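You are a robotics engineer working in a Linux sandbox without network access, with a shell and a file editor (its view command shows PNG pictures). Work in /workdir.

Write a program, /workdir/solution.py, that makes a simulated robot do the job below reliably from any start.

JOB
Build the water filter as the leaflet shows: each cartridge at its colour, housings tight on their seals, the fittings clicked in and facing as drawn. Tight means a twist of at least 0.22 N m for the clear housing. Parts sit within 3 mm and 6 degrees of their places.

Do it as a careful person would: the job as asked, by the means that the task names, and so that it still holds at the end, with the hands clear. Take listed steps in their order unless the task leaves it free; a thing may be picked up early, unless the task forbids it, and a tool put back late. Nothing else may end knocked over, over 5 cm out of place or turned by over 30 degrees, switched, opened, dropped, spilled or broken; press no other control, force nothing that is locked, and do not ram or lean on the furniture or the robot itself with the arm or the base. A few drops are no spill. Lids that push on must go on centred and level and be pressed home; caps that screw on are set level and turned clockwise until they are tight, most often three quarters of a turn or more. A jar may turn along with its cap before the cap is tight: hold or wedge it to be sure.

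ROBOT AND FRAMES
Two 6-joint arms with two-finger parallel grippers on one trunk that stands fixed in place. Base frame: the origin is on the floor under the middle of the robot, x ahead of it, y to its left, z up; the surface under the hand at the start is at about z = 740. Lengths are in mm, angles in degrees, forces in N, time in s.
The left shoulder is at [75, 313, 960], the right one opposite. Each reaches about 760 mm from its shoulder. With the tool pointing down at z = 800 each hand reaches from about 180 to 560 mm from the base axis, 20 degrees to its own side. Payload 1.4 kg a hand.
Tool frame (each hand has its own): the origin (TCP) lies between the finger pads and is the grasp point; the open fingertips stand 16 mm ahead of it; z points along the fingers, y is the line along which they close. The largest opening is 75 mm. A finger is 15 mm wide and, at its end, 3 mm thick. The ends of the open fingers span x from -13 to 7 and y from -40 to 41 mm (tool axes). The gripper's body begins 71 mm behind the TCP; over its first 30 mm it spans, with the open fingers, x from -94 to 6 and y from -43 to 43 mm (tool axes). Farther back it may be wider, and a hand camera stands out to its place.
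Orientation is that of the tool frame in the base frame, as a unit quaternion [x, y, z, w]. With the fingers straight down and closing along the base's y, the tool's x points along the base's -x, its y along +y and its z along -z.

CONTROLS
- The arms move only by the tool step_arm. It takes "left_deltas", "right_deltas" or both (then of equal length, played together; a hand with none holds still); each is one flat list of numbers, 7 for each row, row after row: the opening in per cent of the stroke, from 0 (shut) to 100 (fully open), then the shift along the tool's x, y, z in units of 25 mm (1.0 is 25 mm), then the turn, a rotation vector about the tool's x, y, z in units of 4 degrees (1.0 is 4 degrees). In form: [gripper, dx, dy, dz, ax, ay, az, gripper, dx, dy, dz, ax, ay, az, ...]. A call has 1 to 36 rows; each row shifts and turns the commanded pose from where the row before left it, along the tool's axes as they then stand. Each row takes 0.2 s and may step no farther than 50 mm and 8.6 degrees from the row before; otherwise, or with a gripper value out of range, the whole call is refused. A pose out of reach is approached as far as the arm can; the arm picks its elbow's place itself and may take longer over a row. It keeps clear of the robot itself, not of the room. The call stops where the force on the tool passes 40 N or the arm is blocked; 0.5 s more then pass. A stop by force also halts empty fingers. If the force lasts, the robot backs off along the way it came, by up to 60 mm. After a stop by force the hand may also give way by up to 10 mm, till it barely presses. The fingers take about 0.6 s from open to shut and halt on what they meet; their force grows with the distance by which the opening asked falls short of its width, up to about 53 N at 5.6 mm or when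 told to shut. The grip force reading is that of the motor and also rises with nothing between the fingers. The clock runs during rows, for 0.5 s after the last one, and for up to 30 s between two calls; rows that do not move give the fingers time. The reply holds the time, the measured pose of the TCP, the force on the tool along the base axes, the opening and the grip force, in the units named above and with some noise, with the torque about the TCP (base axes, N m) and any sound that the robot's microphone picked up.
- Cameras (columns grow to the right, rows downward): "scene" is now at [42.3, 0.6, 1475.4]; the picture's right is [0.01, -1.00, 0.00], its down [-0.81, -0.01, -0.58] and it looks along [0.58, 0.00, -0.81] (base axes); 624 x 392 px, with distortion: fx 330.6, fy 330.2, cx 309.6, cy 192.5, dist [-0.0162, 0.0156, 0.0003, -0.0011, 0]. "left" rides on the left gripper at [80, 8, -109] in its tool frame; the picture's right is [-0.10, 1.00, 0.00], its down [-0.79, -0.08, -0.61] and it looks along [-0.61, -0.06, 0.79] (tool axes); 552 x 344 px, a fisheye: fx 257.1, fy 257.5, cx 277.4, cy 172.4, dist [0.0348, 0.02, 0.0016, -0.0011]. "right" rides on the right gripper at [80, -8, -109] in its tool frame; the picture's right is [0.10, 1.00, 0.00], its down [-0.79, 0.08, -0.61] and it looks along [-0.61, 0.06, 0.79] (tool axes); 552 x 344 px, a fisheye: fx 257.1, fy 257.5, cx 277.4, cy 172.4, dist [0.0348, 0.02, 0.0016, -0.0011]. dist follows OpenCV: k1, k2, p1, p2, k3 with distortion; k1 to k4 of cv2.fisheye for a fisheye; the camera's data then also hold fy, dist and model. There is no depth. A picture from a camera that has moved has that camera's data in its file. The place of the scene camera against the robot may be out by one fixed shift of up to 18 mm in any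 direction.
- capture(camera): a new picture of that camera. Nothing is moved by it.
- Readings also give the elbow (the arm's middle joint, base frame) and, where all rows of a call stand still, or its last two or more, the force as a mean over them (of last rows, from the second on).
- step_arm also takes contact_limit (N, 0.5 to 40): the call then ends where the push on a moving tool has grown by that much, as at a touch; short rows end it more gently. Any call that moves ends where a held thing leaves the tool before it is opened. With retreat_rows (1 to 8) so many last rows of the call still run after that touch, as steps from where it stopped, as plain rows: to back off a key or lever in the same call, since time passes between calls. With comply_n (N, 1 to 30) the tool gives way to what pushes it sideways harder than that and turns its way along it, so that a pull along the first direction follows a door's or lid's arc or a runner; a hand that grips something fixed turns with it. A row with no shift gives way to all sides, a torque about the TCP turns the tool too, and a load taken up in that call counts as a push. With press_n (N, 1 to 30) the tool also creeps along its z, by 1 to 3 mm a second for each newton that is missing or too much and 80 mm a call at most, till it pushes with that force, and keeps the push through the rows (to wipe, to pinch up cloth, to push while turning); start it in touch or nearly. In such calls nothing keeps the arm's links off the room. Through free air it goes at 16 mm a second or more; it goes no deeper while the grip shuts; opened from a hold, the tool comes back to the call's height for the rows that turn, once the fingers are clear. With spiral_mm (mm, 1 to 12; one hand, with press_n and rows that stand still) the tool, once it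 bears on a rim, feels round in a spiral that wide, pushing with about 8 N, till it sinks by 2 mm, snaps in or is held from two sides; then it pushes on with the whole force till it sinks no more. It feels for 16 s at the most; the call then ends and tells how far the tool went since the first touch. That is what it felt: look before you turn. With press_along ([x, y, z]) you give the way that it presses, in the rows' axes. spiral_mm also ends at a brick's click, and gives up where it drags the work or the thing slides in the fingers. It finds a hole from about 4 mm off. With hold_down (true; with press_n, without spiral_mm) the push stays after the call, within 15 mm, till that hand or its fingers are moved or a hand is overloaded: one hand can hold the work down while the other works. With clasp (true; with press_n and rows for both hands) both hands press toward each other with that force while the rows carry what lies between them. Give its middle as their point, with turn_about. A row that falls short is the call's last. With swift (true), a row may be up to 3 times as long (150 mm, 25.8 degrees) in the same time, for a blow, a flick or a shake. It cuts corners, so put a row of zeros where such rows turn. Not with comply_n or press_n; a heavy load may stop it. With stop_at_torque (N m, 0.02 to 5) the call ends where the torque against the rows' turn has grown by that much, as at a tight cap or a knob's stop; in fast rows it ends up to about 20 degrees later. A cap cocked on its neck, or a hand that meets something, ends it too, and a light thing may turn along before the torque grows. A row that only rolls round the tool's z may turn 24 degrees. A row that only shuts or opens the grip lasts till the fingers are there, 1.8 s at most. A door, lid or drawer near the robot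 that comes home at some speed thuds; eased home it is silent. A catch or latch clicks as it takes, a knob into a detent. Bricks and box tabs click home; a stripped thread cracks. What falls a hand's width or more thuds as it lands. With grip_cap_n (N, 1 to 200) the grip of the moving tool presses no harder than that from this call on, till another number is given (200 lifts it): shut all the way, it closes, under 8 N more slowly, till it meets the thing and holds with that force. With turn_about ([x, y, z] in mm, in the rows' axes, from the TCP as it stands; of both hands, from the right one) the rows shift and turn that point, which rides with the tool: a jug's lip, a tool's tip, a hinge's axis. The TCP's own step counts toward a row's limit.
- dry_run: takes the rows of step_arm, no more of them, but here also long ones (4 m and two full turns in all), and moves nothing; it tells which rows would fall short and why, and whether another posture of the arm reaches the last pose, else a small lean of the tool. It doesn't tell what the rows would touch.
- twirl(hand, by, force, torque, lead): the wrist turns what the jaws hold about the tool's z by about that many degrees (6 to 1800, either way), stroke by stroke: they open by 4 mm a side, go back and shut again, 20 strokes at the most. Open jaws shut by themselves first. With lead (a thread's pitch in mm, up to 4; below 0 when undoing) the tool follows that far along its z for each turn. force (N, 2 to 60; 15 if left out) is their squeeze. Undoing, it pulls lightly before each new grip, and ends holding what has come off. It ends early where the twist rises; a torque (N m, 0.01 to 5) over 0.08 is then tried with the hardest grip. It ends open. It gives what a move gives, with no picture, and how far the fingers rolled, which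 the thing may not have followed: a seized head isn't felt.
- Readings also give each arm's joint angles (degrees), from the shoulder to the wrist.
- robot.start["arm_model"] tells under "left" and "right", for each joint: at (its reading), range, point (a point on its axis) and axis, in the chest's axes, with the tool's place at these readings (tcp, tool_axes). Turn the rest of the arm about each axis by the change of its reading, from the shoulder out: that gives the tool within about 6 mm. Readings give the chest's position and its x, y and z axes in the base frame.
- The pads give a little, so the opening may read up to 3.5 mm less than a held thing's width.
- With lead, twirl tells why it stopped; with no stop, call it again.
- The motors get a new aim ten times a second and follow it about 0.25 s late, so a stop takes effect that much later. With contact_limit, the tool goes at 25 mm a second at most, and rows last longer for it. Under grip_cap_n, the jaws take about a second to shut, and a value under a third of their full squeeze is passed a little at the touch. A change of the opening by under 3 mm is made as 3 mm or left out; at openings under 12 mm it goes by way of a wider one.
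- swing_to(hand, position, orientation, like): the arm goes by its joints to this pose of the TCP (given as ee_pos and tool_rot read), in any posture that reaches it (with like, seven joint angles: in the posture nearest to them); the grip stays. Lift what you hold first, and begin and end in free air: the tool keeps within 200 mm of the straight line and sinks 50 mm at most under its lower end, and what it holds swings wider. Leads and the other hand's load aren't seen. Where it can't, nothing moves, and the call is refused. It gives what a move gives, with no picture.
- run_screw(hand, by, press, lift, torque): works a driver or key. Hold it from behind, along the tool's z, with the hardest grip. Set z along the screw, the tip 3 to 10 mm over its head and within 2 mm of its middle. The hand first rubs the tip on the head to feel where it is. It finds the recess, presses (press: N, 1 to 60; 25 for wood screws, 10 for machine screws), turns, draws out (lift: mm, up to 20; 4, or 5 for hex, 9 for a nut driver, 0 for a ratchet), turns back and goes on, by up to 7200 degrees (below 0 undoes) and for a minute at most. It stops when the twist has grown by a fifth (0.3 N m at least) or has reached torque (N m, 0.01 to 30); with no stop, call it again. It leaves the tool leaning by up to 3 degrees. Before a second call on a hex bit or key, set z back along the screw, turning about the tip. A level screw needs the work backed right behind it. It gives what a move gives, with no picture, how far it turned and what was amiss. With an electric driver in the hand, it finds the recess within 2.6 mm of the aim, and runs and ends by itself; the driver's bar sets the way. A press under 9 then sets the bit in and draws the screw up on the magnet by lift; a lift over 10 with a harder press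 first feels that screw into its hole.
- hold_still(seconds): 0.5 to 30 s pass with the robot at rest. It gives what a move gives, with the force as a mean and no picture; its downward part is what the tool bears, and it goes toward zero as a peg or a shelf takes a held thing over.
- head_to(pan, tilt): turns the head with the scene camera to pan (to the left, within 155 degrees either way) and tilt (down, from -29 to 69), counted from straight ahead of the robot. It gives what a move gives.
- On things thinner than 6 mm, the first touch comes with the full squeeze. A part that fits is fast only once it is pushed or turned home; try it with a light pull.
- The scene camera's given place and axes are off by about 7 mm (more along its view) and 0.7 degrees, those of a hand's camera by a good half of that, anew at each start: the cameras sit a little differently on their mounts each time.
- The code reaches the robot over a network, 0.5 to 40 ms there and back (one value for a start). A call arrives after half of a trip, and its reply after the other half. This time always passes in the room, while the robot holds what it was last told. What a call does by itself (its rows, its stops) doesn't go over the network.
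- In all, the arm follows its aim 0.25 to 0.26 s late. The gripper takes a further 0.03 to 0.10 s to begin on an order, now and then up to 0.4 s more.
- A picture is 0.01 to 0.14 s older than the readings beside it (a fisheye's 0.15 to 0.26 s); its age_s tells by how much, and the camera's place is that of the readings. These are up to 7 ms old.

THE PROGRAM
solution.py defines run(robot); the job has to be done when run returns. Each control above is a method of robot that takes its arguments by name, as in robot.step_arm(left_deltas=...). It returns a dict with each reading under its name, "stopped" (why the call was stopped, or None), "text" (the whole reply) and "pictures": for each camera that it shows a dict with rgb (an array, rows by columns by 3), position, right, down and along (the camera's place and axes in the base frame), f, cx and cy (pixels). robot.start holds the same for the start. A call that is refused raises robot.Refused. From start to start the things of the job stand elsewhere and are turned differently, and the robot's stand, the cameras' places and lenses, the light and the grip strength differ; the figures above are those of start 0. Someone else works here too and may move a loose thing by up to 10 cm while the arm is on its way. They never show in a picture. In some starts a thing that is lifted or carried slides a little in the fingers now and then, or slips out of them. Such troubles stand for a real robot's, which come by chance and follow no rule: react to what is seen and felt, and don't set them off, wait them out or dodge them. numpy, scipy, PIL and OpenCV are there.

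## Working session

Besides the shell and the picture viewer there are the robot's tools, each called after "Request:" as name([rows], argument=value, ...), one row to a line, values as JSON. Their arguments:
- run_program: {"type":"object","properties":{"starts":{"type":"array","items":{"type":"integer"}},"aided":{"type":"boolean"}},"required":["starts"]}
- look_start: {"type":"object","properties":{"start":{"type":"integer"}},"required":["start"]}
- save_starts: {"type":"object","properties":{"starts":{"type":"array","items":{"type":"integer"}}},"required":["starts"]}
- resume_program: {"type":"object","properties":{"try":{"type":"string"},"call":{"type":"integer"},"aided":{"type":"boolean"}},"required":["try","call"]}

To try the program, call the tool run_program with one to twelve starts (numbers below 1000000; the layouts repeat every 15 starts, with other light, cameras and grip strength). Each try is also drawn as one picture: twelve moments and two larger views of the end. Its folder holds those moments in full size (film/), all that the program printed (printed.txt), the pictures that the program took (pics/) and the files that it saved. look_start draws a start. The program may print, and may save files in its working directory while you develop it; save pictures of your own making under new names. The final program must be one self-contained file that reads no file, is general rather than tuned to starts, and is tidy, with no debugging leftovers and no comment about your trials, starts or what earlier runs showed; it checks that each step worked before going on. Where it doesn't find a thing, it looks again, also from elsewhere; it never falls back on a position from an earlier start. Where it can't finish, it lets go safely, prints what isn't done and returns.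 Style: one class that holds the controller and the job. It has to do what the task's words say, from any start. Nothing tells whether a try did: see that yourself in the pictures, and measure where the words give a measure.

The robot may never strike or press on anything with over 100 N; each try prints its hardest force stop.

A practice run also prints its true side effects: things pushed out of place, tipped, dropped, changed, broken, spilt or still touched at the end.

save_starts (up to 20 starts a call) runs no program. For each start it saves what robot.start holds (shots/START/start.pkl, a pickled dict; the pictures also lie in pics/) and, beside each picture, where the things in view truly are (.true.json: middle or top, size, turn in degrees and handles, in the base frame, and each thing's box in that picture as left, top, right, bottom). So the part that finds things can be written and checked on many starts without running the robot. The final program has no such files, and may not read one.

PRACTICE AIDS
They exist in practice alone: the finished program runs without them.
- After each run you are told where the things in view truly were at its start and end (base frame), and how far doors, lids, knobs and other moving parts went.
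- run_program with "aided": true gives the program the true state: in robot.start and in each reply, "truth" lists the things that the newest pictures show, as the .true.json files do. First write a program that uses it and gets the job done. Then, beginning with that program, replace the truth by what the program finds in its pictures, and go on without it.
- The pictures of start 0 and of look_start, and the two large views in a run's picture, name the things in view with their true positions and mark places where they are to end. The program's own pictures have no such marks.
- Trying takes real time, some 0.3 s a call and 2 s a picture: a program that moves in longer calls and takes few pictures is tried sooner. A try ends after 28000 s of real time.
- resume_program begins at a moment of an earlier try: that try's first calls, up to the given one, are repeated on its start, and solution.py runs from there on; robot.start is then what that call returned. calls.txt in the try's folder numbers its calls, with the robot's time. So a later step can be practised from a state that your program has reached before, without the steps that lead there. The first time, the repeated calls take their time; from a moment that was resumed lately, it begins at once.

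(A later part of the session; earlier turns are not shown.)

View /workdir/tmp/a.png

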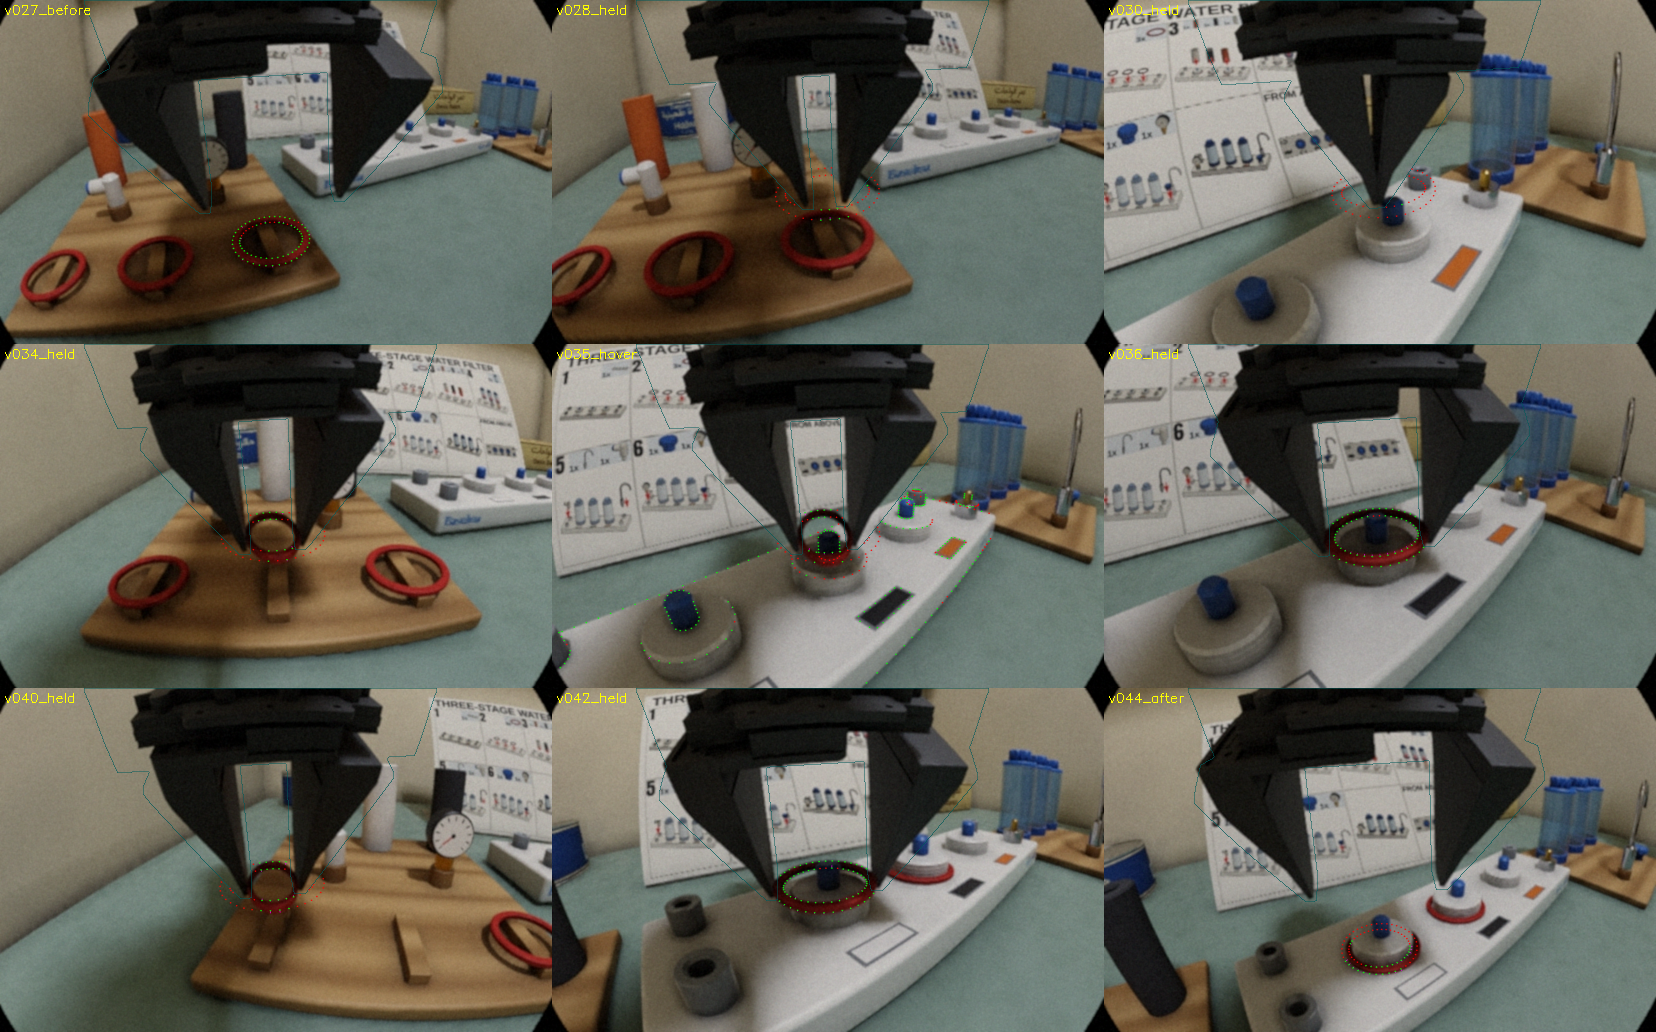

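```bash
cd /workdir && ls && wc -l src/*.py && cat src/a_geo.py src/b_shape.py src/c_parts.py
```

```text
__pycache__
ba.py
build.sh
bund.py
dbg.py
dev2.py
devb.py
devlib.py
fb.py
geo.py
kin.py
mdl.py
mont.py
pics
plot.py
runs
shots
solution.py
src
start0
t1.py
t10.py
t11.py
t12.py
t13.py
t14.py
t15.py
t16.py
t17.py
t2.py
t3.py
t4.py
t5.py
t6.py
t7.py
t8.py
t9.py
tmp
vis.py
   86 src/a_geo.py
   94 src/b_shape.py
   75 src/c_parts.py
  156 src/d_vision.py
  163 src/e_arm.py
  248 src/m_class.py
  123 src/n_job.py
  945 total
"""Builds the three-stage water filter with two arms, guided by the cameras.

Lengths are in mm, angles in degrees, forces in N and torques in N m. Poses are
4 x 4 matrices. Things are found by fitting models of their outlines to the
edges in a picture; the arms are calibrated against the filter base.
"""
from itertools import product
from types import SimpleNamespace as Record

import cv2
import numpy as np
from scipy import ndimage
from scipy.optimize import least_squares
from scipy.spatial.transform import Rotation

# ---------------------------------------------------------------- geometry

UP = np.array([0.0, 0.0, 1.0])


def unit(v):
    v = np.asarray(v, float)
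    return v / (np.linalg.norm(v, axis=-1, keepdims=True) + 1e-12)


def pose(at=(0, 0, 0), turn=(0, 0, 0)):
    """The pose with this place and this rotation vector."""
    T = np.eye(4)
    T[:3, :3] = cv2.Rodrigues(np.radians(np.asarray(turn, float)))[0]
    T[:3, 3] = at
    return T


def upright(x, y, z, yaw=0.0):
    return pose((x, y, z), (0, 0, yaw))


def inverse(T):
    return np.linalg.inv(T)


def carry(T, points):
    return np.asarray(points, float) @ T[:3, :3].T + T[:3, 3]


def nudge(T, step):
    """T shifted by step[:3] and turned about its own origin by step[3:], in the outer axes."""
    out = pose(turn=step[3:]) @ T
    out[:3, 3] = T[:3, 3] + step[:3]
    return out


def shifted(T, by):
    return nudge(T, np.r_[by, 0, 0, 0])


def gap(A, B):
    """The step for which nudge(A, step) is B."""
    turn = Rotation.from_matrix(B[:3, :3] @ A[:3, :3].T).as_rotvec()
    return np.r_[B[:3, 3] - A[:3, 3], np.degrees(turn)]


def heading(v):
    return np.degrees(np.arctan2(v[1], v[0]))


def wrap(angle, period=360.0):
    return (angle + period / 2) % period - period / 2


def tilt(T):
    return np.degrees(np.arccos(np.clip(T[2, 2], -1, 1)))


def tool_at(at, yaw=0.0, pitch=0.0, lean=0.0):
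    """A tool pose: fingers down, raised by pitch towards yaw, and leant about that direction."""
    return (upright(*at, yaw) @ pose(turn=(lean, 0, 0)) @ pose(turn=(0, -pitch, 0))
            @ np.diag([-1.0, 1.0, -1.0, 1.0]))


def between(A, B, step=25.0, turn=5.0):
    """Evenly spaced poses from just after A up to B."""
    d = gap(A, B)
    n = int(max(1, np.ceil(np.linalg.norm(d[:3]) / step), np.ceil(np.linalg.norm(d[3:]) / turn)))
    return [nudge(A, d * i / n) for i in range(1, n + 1)]


# ---------------------------------------------------------------- outline models
#
# A model is a table with one row for each bit of outline: a point, its tangent, the
# direction in which the edge faces, the radius by which it is rounded, how nearly the
# outline's normal must agree with that direction to be seen, and a colour cue. A cue
# weighs the step of log(r, g, b) from the outside to the inside; "any" takes its size.

CUES = {"any": (0, 0, 0), "bright": (.33, .33, .33), "dark": (-.33, -.33, -.33),
        "blue": (-.6, 0, .6), "orange": (.6, 0, -.6), "red": (1, -1.4, .4),
        "ungreen": (1.3, -1.5, .2)}
CUE_WEIGHTS = np.array(list(CUES.values()), np.float32)


def bits(points, tangent, facing, radius, limit, cue, both_ways=True):
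    n = len(points)
    rows = np.c_[points, np.broadcast_to(unit(tangent), (n, 3)), np.broadcast_to(unit(facing), (n, 3)),
                 np.tile([radius, limit, list(CUES).index(cue)], (n, 1))]
    if not both_ways:
        return rows
    back = rows.copy()
    back[:, 3:6] *= -1
    return np.r_[rows, back]


def spaced(a, b, n):
    return np.asarray(a, float) + np.outer((np.arange(n) + .5) / n, np.subtract(b, a))


def spokes(n):
    a = (np.arange(n) + .5) * 2 * np.pi / n
    return np.c_[np.cos(a), np.sin(a), 0 * a]


def rim(z, r, side, cue, n=36, fillet=0.0):
    """The upper (side 1) or lower (side -1) rim of a cylinder, where it is an outline."""
    d = spokes(n)
    return bits((r - fillet) * d + (z - side * fillet) * UP, np.cross(UP, d), d + side * UP, fillet, .72, cue)


def ring(z, r, cue, n=24, facing=0):
    """A circle drawn on a face; with facing 1 or -1, only its half nearer to that side of the view."""
    d = spokes(n)
    return bits(r * d + z * UP, np.cross(UP, d), d + .6 * facing * UP, 0, .55 if facing else -2, cue, False)


def tube(a, b, r, cue, n):
    return bits(spaced(a, b, n), np.subtract(b, a), UP, r, -2, cue)


def wall(z0, z1, r, cue, n):
    return tube(z0 * UP, z1 * UP, r, cue, n)


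def cylinder(z0, z1, r, cue, n=36, fillet=0.0):
    sides = max(1, int(round((z1 - z0) * n / (2 * np.pi * r) / 1.5)))
    return np.r_[rim(z1, r, 1, cue, n, fillet), rim(z0, r, -1, cue, n), wall(z0 + 1, z1 - 1 - fillet, r, cue, sides)]


def hoop(z, outer, inner, thickness, cue, n=40):
    """A flat ring with rounded edges."""
    d, r = spokes(n), thickness / 2
    return np.concatenate([bits(radius * d + z * UP, np.cross(UP, d), side * d, r, 0, cue)
                           for radius, side in ((outer - r, 1), (inner + r, -1))])


def bend(z, r, tube_radius, cue, n):
    """A half circle of tube that rises from the z axis and comes down at x = 2 r."""
    a = np.radians(np.linspace(175, 5, n))
    d = np.c_[np.cos(a), 0 * a, np.sin(a)]
    return bits((r, 0, z) + r * d, np.cross((0, 1, 0), d), UP, tube_radius, -2, cue)


def sides_of(a, b, z):
    corners = np.array([[-a, -b, z], [a, -b, z], [a, b, z], [-a, b, z]], float)
    return zip(corners, np.roll(corners, -1, 0))


def patch(z, a, b, cue):
    return np.concatenate([bits(spaced(p, q, int(np.linalg.norm(q - p) / 4)), q - p, UP, 0, -2, cue, False)
                           for p, q in sides_of(a, b, z)])


def slab(z, a, b, side, fillet, cue):
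    return np.concatenate([bits(spaced(p, q, int(np.linalg.norm(q - p) / 8)), q - p,
                                np.cross(unit(q - p), UP) + side * UP, fillet, .72, cue)
                           for p, q in sides_of(a - fillet, b - fillet, z - side * fillet)])


def put(T, *models):
    """The models joined and moved by T."""
    rows = np.concatenate(models)
    return np.c_[carry(T, rows[:, :3]), rows[:, 3:6] @ T[:3, :3].T, rows[:, 6:9] @ T[:3, :3].T, rows[:, 9:]]


# ---------------------------------------------------------------- the kit
#
# A part's frame has its origin in the middle of its lower end and z along its axis. Like
# the base's, its x points to the right and its y to the back when it faces as drawn.

TABLE = 740.0
DECK, NECK_TOP, SOCKET_TOP = 32.0, 46.0, 46.6
NECKS = (-85.0, 0.0, 85.0)
SOCKETS = {"elbow": (-160, 30), "gauge": (-160, -28), "spout": (160, 30), "wheel": (160, -28)}

BASE = np.concatenate([
    slab(DECK, 190.2, 55, 1, 4.2, "ungreen"), slab(3.8, 190.2, 55, -1, 4.2, "ungreen"),
    put(pose((0, -42.5, 0)), patch(DECK, 17.7, 5.9, "dark")),
    put(pose((85, -42.5, 0)), patch(DECK, 17.8, 6.3, "orange")),
    *(put(pose((x, 0, 0)), cylinder(NECK_TOP, 60, 6.1, "blue", 15, 3.7), ring(44.3, 22, "bright", 27, -1))
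      for x in NECKS),
    *(put(pose((*SOCKETS[name], 0)), rim(DECK, 10.1, -1, "dark", 21), wall(33, 44, 10.1, "dark", 4),
          ring(SOCKET_TOP, 4.8, "dark", 12)) for name in ("elbow", "gauge", "spout")),
    put(pose((*SOCKETS["wheel"], 0)), wall(49, 55, 3.8, "orange", 3), ring(45.5, 11.4, "dark", 23, -1))])

FIXTURES = {"base": BASE, **{hand: np.r_[slab(12, 120, depth, 1, 2, "orange"), slab(0, 120, depth, -1, 2, "orange")]
                             for hand, depth in (("left", 135), ("right", 110))}}
CALIBRATION_VIEWS = (  # the thing (None: the hand's board), x on it, distance, yaw, pitch and lean for the left hand
    ("base", -20, 330, -20, 15, 0), ("base", -70, 230, 0, 15, 0), ("base", -30, 230, -45, 25, 0),
    ("base", 60, 230, -45, 40, 0), ("base", 30, 240, -20, 35, 0), ("base", 0, 260, -20, 25, -15),
    ("base", 0, 260, -30, 20, 20), ("base", 0, 330, -10, 40, 0),
    (None, 0, 360, 30, 25, 0), (None, 0, 380, 0, 30, 0), (None, 0, 360, -35, 20, 0), (None, 0, 370, 0, 10, 0))


def cartridge(cue, radius):
    model = np.r_[rim(100, radius, 1, cue, fillet=1.5), rim(0, radius, -1, cue, fillet=2), wall(3, 97, radius, cue, 20)]
    return dict(model=model, hand="left", rest=12, grip=(0, 0, 78), squeeze=25, width=37, gape=62, pitches=(35, 25, 45, 55),
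                solids=[(0, 0, 0, 100, 19)])


ACROSS, FRONT = pose(turn=(0, -90, 0)), pose(turn=(90, 0, 0))
KINDS = {name: Record(**{"round": True, "leans": (0,), "name": name, "depth": 3, "squeeze": 200, "entry": 14, **facts}) for name, facts in {
    "seal": dict(
        model=hoop(2, 27.9, 22.7, 4, "red"), hand="left", rest=20, grip=(0, 0, 2), depth=10.5, width=56, gape=72, squeeze=3,
        pitches=(30, 20, 40, 50), solids=[(0, 0, 0, 4, 28)]),
    "white cartridge": cartridge("any", 19),
    "black cartridge": cartridge("dark", 18.6),
    "orange cartridge": cartridge("red", 18.8),
    "housing": dict(
        model=np.r_[rim(0, 27.2, -1, "blue", 48), wall(2, 9, 27.2, "blue", 3), wall(16, 105, 26, "any", 16),
                    ring(110.7, 26.4, "blue", 48, -1), rim(114, 26.4, 1, "blue", 48), rim(132, 16.4, 1, "blue", 30),
                    wall(119, 131, 16.4, "blue", 4)],
        hand="right", rest=12, grip=(0, 0, 125), depth=9, entry=110, width=33, gape=55, pitches=(40, 45, 50, 55, 60),
        solids=[(0, 0, 0, 116, 27.5), (0, 0, 116, 134, 17)]),
    "spout": dict(
        model=np.r_[wall(16, 42, 8.5, "any", 8), ring(45.5, 8.5, "any", 20, -1), wall(52, 112, 4.2, "any", 16),
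                    bend(114, 29.5, 4.2, "any", 16), tube((59, 0, 100), (59, 0, 112), 4.2, "any", 3)],
        hand="right", rest=14, grip=(0, 0, 65), width=8.4, gape=34, pitches=(55, 60), round=False,
        solids=[(0, 0, 0, 46, 9), (0, 0, 46, 125, 5), (14, 0, 120, 144, 10), (30, 0, 135, 148, 10),
                (46, 0, 120, 144, 10), (59, 0, 95, 125, 5)]),
    "elbow": dict(
        model=np.r_[rim(41.5, 9, 1, "blue", 24), wall(16, 40, 9, "any", 8), rim(14.4, 9, -1, "any", 24),
                    put(pose((0, 0, 34.4)) @ ACROSS, wall(11, 21, 8, "any", 4), cylinder(22.9, 26, 6.1, "blue", 16))],
        hand="left", rest=14, grip=(-8.5, 0, 35), width=35, gape=56, pitches=(20, 30, 40), round=False,
        solids=[(0, 0, 0, 44, 9), (-17, 0, 26, 43, 9)]),
    "gauge": dict(
        model=np.r_[wall(15, 22, 8.2, "any", 3),
                    put(pose((0, 0, 46)) @ FRONT, rim(-8.3, 19.4, -1, "dark"), wall(-7, 7, 19.4, "dark", 4),
                        ring(8.7, 18.3, "bright", 36))],
        hand="left", rest=14, grip=(0, 0, 46), width=40, gape=60, pitches=(30, 20, 40), round=False,
        leans=(0, -10, -20), solids=[(0, 0, 0, 66, 10), (-11, 0, 30, 62, 10), (11, 0, 30, 62, 10)]),
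    "wheel": dict(
        model=np.r_[rim(2, 11.5, -1, "blue", 24), wall(3, 9, 11.5, "blue", 2), rim(15, 16.3, -1, "blue"),
                    rim(24, 16.3, 1, "blue"), wall(16, 23, 16.3, "blue", 3)],
        hand="right", rest=12, grip=(0, 0, 19), depth=7, entry=11, width=33, gape=55, pitches=(20, 30, 40),
        solids=[(0, 0, 0, 25, 17)]),
}.items()}
STOCK = {"seal": 3, "housing": 3}
```

```bash
cd /workdir && cat src/d_vision.py src/e_arm.py
```

```text
# ---------------------------------------------------------------- pictures


def make_view(picture, camera, hidden=None):
    """A picture made ready for fitting; camera is its pose and hidden marks pixels to leave out."""
    rgb = picture["rgb"].astype(np.float32)
    return Record(lens=picture, camera=camera, solids=[], rgb=cv2.GaussianBlur(rgb, (0, 0), .7),
                  log=np.log(cv2.GaussianBlur(rgb, (0, 0), 1.0) + 12),
                  hidden=np.zeros(rgb.shape[:2], bool) if hidden is None else hidden)


def project(view, points):
    X = (np.asarray(points, float) - view.camera[:3, 3]) @ view.camera[:3, :3]
    lens, d = view.lens, view.lens["dist"]
    if lens["model"] == "fisheye":
        r = np.hypot(X[..., 0], X[..., 1]) + 1e-12
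        a = np.arctan2(r, X[..., 2])
        s = a * a
        k = a * (1 + s * (d[0] + s * (d[1] + s * (d[2] + s * d[3])))) / r
        x, y = X[..., 0] * k, X[..., 1] * k
    else:
        depth = np.maximum(X[..., 2], 1.0)
        a, b = X[..., 0] / depth, X[..., 1] / depth
        s = np.minimum(a * a + b * b, 4.0)
        k = 1 + s * (d[0] + s * (d[1] + s * d[4]))
        x = a * k + 2 * d[2] * a * b + d[3] * (s + 2 * a * a)
        y = b * k + 2 * d[3] * a * b + d[2] * (s + 2 * b * b)
    return np.stack([lens["f"] * x + lens["cx"], lens["fy"] * y + lens["cy"]], -1)


def sample(image, pixels):
    flat = pixels.reshape(-1, pixels.shape[-2], 2).astype(np.float32)
    out = cv2.remap(image, flat, None, cv2.INTER_LINEAR, borderMode=cv2.BORDER_REPLICATE)
    return out.reshape(pixels.shape[:-1] + image.shape[2:])


def in_sight(view, pixels):
    height, width = view.hidden.shape
    u, v = np.round(pixels[..., 0]).astype(int), np.round(pixels[..., 1]).astype(int)
    inside = (u > 4) & (u < width - 5) & (v > 4) & (v < height - 5)
    return inside & ~view.hidden[np.clip(v, 0, height - 1), np.clip(u, 0, width - 1)]


def unblocked(view, points):
    """Which points no upright cylinder (x, y, z0, z1, r) of the view's solids covers."""
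    eye = view.camera[:3, 3]
    ray = points - eye
    free = np.ones(len(points), bool)
    fall = np.where(np.abs(ray[:, 2]) < 1e-6, 1e-6, ray[:, 2])
    for x, y, z0, z1, r in view.solids:
        span = np.clip(np.sort([(z0 - eye[2]) / fall, (z1 - eye[2]) / fall], axis=0), 0, 1)
        to_axis = np.array([x, y]) - eye[:2]
        near = np.clip(ray[:, :2] @ to_axis / (np.sum(ray[:, :2] ** 2, 1) + 1e-9), *span)
        free &= (span[1] <= span[0]) | (np.linalg.norm(near[:, None] * ray[:, :2] - to_axis, axis=1) > r)
    return free


def contour(view, model, T):
    """The model's outline points at pose T, their normals and tangents, and which of them show."""
    rows = put(T, model)
    ray, tangent, radius = rows[:, :3] - view.camera[:3, 3], rows[:, 3:6], rows[:, 9:10]
    across = np.cross(ray, tangent)
    s = np.clip(radius / (np.linalg.norm(across, axis=1, keepdims=True) + 1e-9), 0, .9)
    back = -unit(ray - tangent * np.sum(ray * tangent, 1, keepdims=True))
    normal = unit(across) * np.sqrt(1 - s * s) + back * s
    shows = np.sum(normal * rows[:, 6:9], 1) > rows[:, 10]
    return rows[:, :3] + radius * normal, normal, tangent, shows


def on_picture(view, points, normal, tangent):
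    """Pixels of outline points, and the outward directions there."""
    pixels = project(view, points)
    along = unit(project(view, points + .2 * tangent) - pixels)
    out = np.stack([along[..., 1], -along[..., 0]], -1)
    return pixels, out * np.sign(np.sum(out * (project(view, points + .2 * normal) - pixels), -1, keepdims=True))


def contrast(step, cue):
    """How well steps of log colour (points first) agree with the points' cues."""
    shape = (-1,) + (1,) * (step.ndim - 2)
    directed = np.sum(step * CUE_WEIGHTS[cue].reshape(shape + (3,)), -1)
    return np.where(cue.reshape(shape) == 0, .5 * np.linalg.norm(step, axis=-1), directed)


def find_edges(view, pixels, out, cue, reach):
    """Offset along out of the best edge within reach of each pixel, and its weight."""
    s = np.arange(-reach - 2, reach + 2.01, .5)
    line = pixels[:, None] + out[:, None] * s[:, None]
    side = 1.2 * np.c_[-out[:, 1], out[:, 0]][:, None]
    log, rgb = (sum(sample(image, line + k * side) for k in (-1, 0, 1)) / 3 for image in (view.log, view.rgb))
    s, rows = s[2:-2], np.arange(len(pixels))
    strength = contrast(log[:, :-4] - log[:, 4:], cue)
    merit = np.minimum(strength, .25 + .15 * strength) * np.exp(-.5 * (s / (1.2 * reach)) ** 2)
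    k = np.argmax(merit[:, 2:-2], 1) + 2
    colour = unit(rgb[rows, k - 2] - rgb[rows, k + 6 - (k + 6 >= rgb.shape[1]) * 2])
    slope = np.einsum("nkc,nc->nk", rgb[:, :-4] - rgb[:, 4:], colour)
    nearby = np.abs(np.arange(len(s)) - k[:, None]) <= 3
    j = np.clip(np.argmax(np.where(nearby, slope, -1e9), 1), 1, len(s) - 2)
    a, b, c = slope[rows, j - 1], slope[rows, j], slope[rows, j + 1]
    offset = s[j] + .5 * np.clip(.5 * (a - c) / np.minimum(a - 2 * b + c, -1e-6), -1, 1)
    peak = (b >= a) & (b >= c) & (b > 0)
    return offset, peak * np.clip((strength[rows, k] - .035) / .08, 0, 1)


def measure(view, model, T, reach):
    """The visible outline against the picture: offsets, weights and their slopes by nudges of T."""
    points, normal, tangent, shows = contour(view, model, T)
    pixels, out = on_picture(view, points, normal, tangent)
    rows = np.flatnonzero(shows & in_sight(view, pixels) & unblocked(view, points))
    points, pixels, out = points[rows], pixels[rows], out[rows]
    offset = weight = np.zeros(0)
    if len(rows):
        offset, weight = find_edges(view, pixels, out, model[rows, 11].astype(int), reach)
    G = np.stack([np.sum((project(view, points + .05 * e) - pixels) * out, 1) / .05 for e in np.eye(3)], 1)
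    return Record(rows=rows, pixels=pixels, out=out, offset=offset, weight=weight,
                  slopes=np.c_[G, np.radians(np.cross(points - T[:3, 3], G))])


def fit(views, model, T, spread, reaches=(6, 4, 3, 2, 2), expected=None):
    """Refines the pose T. spread tells how far it may be from the expected one (six sigmas or a covariance)."""
    expected = T if expected is None else expected
    spread = np.asarray(spread, float)
    prior = .5 * (np.diag(spread ** -2) if spread.ndim == 1 else np.linalg.inv(spread))
    for reach in reaches:
        seen = [measure(view, model, T, reach) for view in views]
        J, offset, weight = (np.concatenate([getattr(m, k) for m in seen]) for k in ("slopes", "offset", "weight"))
        step, drawn = np.zeros(6), prior @ gap(T, expected)
        for width in (.7, .6, .4, .3, .3):
            w = weight / (1 + ((offset - J @ step) / (width * reach)) ** 2) ** 2
            information = J.T @ (J * w[:, None])
            step = np.linalg.solve(information + prior, J.T @ (w * offset) + drawn)
        T = nudge(T, step)
    hits = np.sum(weight * np.exp(-.5 * ((offset - J @ step) / .7) ** 2))
    return Record(pose=T, hits=hits, share=hits / max(len(offset), 1), count=len(offset), information=information)


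def scan(view, model, poses, span, step, keep=5):
    """The best fitting of all level shifts, up to span, of these poses."""
    ticks = np.arange(-span, span + .1, step)
    grid = np.stack([*np.meshgrid(ticks, ticks), np.zeros((len(ticks),) * 2)], -1).reshape(-1, 3)
    image = cv2.GaussianBlur(view.log, (0, 0), 1.0)
    found = []
    for T in poses:
        points, normal, tangent, shows = contour(view, model, T)
        rows = np.flatnonzero(shows)
        rows = rows[np.linspace(0, len(rows) - 1, min(len(rows), 70)).astype(int)]
        out = on_picture(view, points[rows], normal[rows], tangent[rows])[1][:, None] * 2.0
        pixels = project(view, points[rows, None] + grid)
        agree = contrast(sample(image, pixels - out) - sample(image, pixels + out), model[rows, 11].astype(int))
        score = np.mean(in_sight(view, pixels) * np.clip(agree / .2, -.5, 1), 0).reshape(len(ticks), -1)
        peaks = np.flatnonzero(score == ndimage.maximum_filter(score, 5))
        found += [(score.flat[i], T, grid[i]) for i in peaks[np.argsort(-score.flat[peaks])[:keep]]]
    found.sort(key=lambda f: -f[0])
    return [shifted(T, by) for _, T, by in found[:keep]]


# ---------------------------------------------------------------- the arms

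JOINTS = [0, 1, 3, 4, 5, 6]
STIFFNESS = np.array([1.4, 1.4, 1.4, .175, .175, .175])    # motor torque for a degree of lag
FRICTION = np.array([.2, .8, .45, .5, .42, .25])           # lag of a moving joint
BACKLASH = np.array([-.15, -.06, -.02, -.05, -.06, -.08])
USUAL_ERRORS = np.r_[np.zeros(12), 0, .07, .03, .25, .6, 0, 0, 0, 0, 0, -.9, 0]
ERROR_SPREAD = np.r_[2, 1.5, 1.5, 2.5, 2.5, 2.5, 4, 4, 4, .4, .4, .4,
                     .01, .05, .05, .25, .25, .01, 9, 4, 3, .4, .5, .5]
FINGER_EDGE = np.array([[-41.75, 1.48, -27], [-6.33, -.2, 13.78], [6.51, 0, 14.96],
                        [6.68, 2.59, 14.72], [6.63, 7.38, -11.88], [6.93, 22.9, -50]])


def make_arm(start, hand):
    model, side = start["arm_model"][hand], 1 if hand == "left" else -1
    chest = np.array(start["chest position"])
    home = pose(model["tcp"] + chest)
    home[:3, :3] = Rotation.from_matrix(np.transpose(model["tool_axes"])).as_matrix()
    camera = pose((80, 8 * side, -109.5))
    camera[:3, :3] = Rotation.from_matrix(np.transpose(
        [[-.0975 * side, .9952, 0], [-.7873, -.0772 * side, -.6117], [-.6088, -.0597 * side, .7911]])).as_matrix()
    zero = np.array(model["at"])[JOINTS]
    arm = Record(name=hand, side=side, zero=zero, limits=np.array(model["range"])[JOINTS], home=home,
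                 points=np.array(model["point"])[JOINTS] + chest, axes=unit(np.array(model["axis"])[JOINTS]),
                 camera=camera, joints=zero.copy(), aim=zero.copy(), way=np.zeros(6),
                 opening=75.0, width=75.0, held=None)
    set_errors(arm, USUAL_ERRORS)
    return arm


def chain(arm, joints):
    """The tool's pose and the joints' points and axes."""
    T, points, axes = np.eye(4), np.zeros((6, 3)), np.zeros((6, 3))
    for i in range(6):
        points[i], axes[i] = carry(T, arm.points[i]), T[:3, :3] @ arm.axes[i]
        turn = pose(turn=arm.axes[i] * (joints[i] - arm.zero[i]))
        turn[:3, 3] = arm.points[i] - turn[:3, :3] @ arm.points[i]
        T = T @ turn
    return T @ arm.home, points, axes


def jacobian(arm, joints):
    """The tool's pose, and its nudge for a degree of each joint."""
    T, points, axes = chain(arm, joints)
    return T, np.c_[np.radians(np.cross(axes, T[:3, 3] - points)), axes].T


def solve(arm, target, joints):
    """Joint angles for a tool pose, found from these on, and by how much they miss it."""
    scale = np.array([1, 1, 1, 3, 3, 3.0])
    for _ in range(40):
        T, J = jacobian(arm, joints)
        error, J = gap(T, target) * scale, J * scale[:, None]
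        if np.linalg.norm(error) < .02:
            break
        step = np.linalg.solve(J.T @ J + .01 * np.eye(6), J.T @ error)
        joints = np.clip(joints + step * min(1, 20 / np.abs(step).max()), *arm.limits.T)
    return joints, np.linalg.norm(error)


def weight_torques(arm, joints):
    T, points, axes = chain(arm, joints)
    middles = np.r_[(points[1:4] + points[2:5]) / 2, [points[5], carry(T, (-35, 0, -85))]]
    weights = np.outer([1.3, 1.0, .4, .4, .7], -9.81 * UP)
    return np.array([np.sum(np.cross(middles - points[j], weights)[max(0, j - 1):], 0) @ axes[j] / 1000
                     for j in range(6)])


def misreading(errors, torques, way):
    """True joint angles less the read ones."""
    return errors[:6] + errors[12:18] * torques + BACKLASH * way


def finger_model(width):
    rows = []
    for side in (1, -1):
        edge = FINGER_EDGE * (1, side, 1) + (0, side * width / 2, 0)
        rows += [bits(spaced(a, b, n), (a - b) * side, UP, 0, -2, "dark", False)
                 for a, b, n in zip(edge, edge[1:], (16, 3, 1, 10, 14))]
    return np.concatenate(rows)


def gripper_cover(view, tool, width):
    """The pixels that the camera's own gripper covers."""
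    finger = np.r_[FINGER_EDGE, [[7, 29, -58], [7, 20, -70], [-60, 2, -55], [7, 0, -60]]]
    body = np.array(list(product((-70, 7), (-48, 48), (-68, -100))), float)
    cover = np.zeros(view.hidden.shape, np.uint8)
    for corners in (finger + (0, width / 2, 0), finger * (1, -1, 1) - (0, width / 2, 0), body):
        lines = np.concatenate([spaced(a, b, 8) for a in corners for b in corners])
        hull = cv2.convexHull(project(view, carry(tool, lines)).round().astype(np.int32))
        cv2.fillConvexPoly(cover, hull, 1)
    return cv2.dilate(cover, np.ones((7, 7), np.uint8)) > 0


def gripper_points(width):
    """Points on the surface of the hand, its camera and the wrist, in the tool's frame."""
    corners = [[-6.3, 0, 14], [6.6, 0, 15], [6.6, 2.6, 15], [6.6, 7.4, -12], [7, 23, -50], [7, 29, -58],
               [-40, 25, -58], [-60, 2, -55], [-6.3, 3, 14], [-30, 20, -45]]
    finger = np.concatenate([np.linspace(a, b, 4) for a, b in zip(corners, corners[1:])]) + (0, width / 2, 0)
    body = list(product(np.linspace(-94, 6, 6), np.linspace(-43, 43, 5), (-70, -101)))
    wrist = np.concatenate([38 * spokes(8) + (-45, 0, z) for z in (-130, -170, -210)])
    camera = np.r_[list(product((66, 98), (-23, 0, 23), (-97, -127))), spaced((6, 0, -105), (66, 0, -115), 4)]
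    return np.r_[finger, finger * (1, -1, 1), body, wrist, camera]


def set_errors(arm, errors):
    """errors: joint offsets, the camera's seat, extra flex and the arm's mounting, six numbers each."""
    root = pose(arm.points[0])
    mounting = nudge(root, errors[18:]) @ inverse(root)
    arm.errors, arm.seat = errors, nudge(arm.camera, errors[6:12])
    arm.true = Record(zero=arm.zero, limits=arm.limits, home=mounting @ arm.home,
                      points=carry(mounting, arm.points), axes=arm.axes @ mounting[:3, :3].T)


def lever(offset):
    """Turns a nudge of a body about one point into the nudge of a point that far from it."""
    out = np.eye(6)
    out[:3, 3:] = np.radians(np.cross(np.eye(3), offset)).T
    return out


def sighting(arm, camera, found, thing):
    """What the fit of a thing on the table (or, with None, of the fingers) tells about the arm."""
    scatter = lever(found.pose[:3, 3] - camera[:3, 3]) * (np.repeat((.3, .1), 3) if thing else np.repeat((.1, .03), 3))
    noise = .25 * np.linalg.inv(found.information + 1e-4 * np.eye(6)) + scatter @ scatter.T
    return Record(arm=arm, joints=arm.joints, way=arm.way, torques=weight_torques(arm, arm.joints), thing=thing,
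                  seen=inverse(camera) @ found.pose, camera=camera, pose=found.pose, misfit=0.0,
                  whiten=np.linalg.cholesky(np.linalg.inv(noise)).T)


def calibrate(arms, sightings, things):
    """Fits the arms' errors and the things' poses on the table to the sightings."""
    of_arm = {arm.name: 24 * i for i, arm in enumerate(arms)}
    of_thing = {name: 24 * len(arms) + 3 * i for i, name in enumerate(things)}
    size = 24 * len(arms) + 3 * len(things) + 1
    for _ in range(4):
        table = next(iter(things.values()))[2, 3]
        H = np.diag(np.r_[np.tile(ERROR_SPREAD, len(arms)), np.tile((200, 200, 30), len(things)), 1.0] ** -2)
        b = H @ np.r_[np.ravel([USUAL_ERRORS - arm.errors for arm in arms]), np.zeros(3 * len(things)), TABLE - table]
        for s in sightings:
            arm, J, i = s.arm, np.zeros((6, size)), of_arm[s.arm.name]
            tool, thing = np.eye(4), np.eye(4)
            if s.thing:
                tool, by_joint = jacobian(arm.true, s.joints + misreading(arm.errors, s.torques, s.way))
                thing = things[s.thing]
                by_joint = lever(thing[:3, 3] - tool[:3, 3]) @ by_joint
                J[:, i:i + 6], J[:, i + 12:i + 18] = by_joint, by_joint * s.torques
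                J[:, i + 18:i + 24] = lever(thing[:3, 3] - arm.true.points[0])
                J[[0, 1, 5, 2], [*range(of_thing[s.thing], of_thing[s.thing] + 3), -1]] = -1
            camera = tool @ arm.seat
            J[:, i + 6:i + 12] = lever(thing[:3, 3] - camera[:3, 3]) @ np.kron(np.eye(2), tool[:3, :3])
            J, error = s.whiten @ J, s.whiten @ gap(camera @ s.seen, thing)
            s.misfit = np.linalg.norm(error)
            weight = 1 / np.sqrt(1 + (s.misfit / 4) ** 2)
            H, b = H + weight * J.T @ J, b + weight * J.T @ error
        step = np.linalg.solve(H, b)
        for arm in arms:
            set_errors(arm, arm.errors + step[of_arm[arm.name]:][:24])
        for name in things:
            x, y, yaw = step[of_thing[name]:][:3]
            things[name] = nudge(things[name], (x, y, step[-1], 0, 0, yaw))
```

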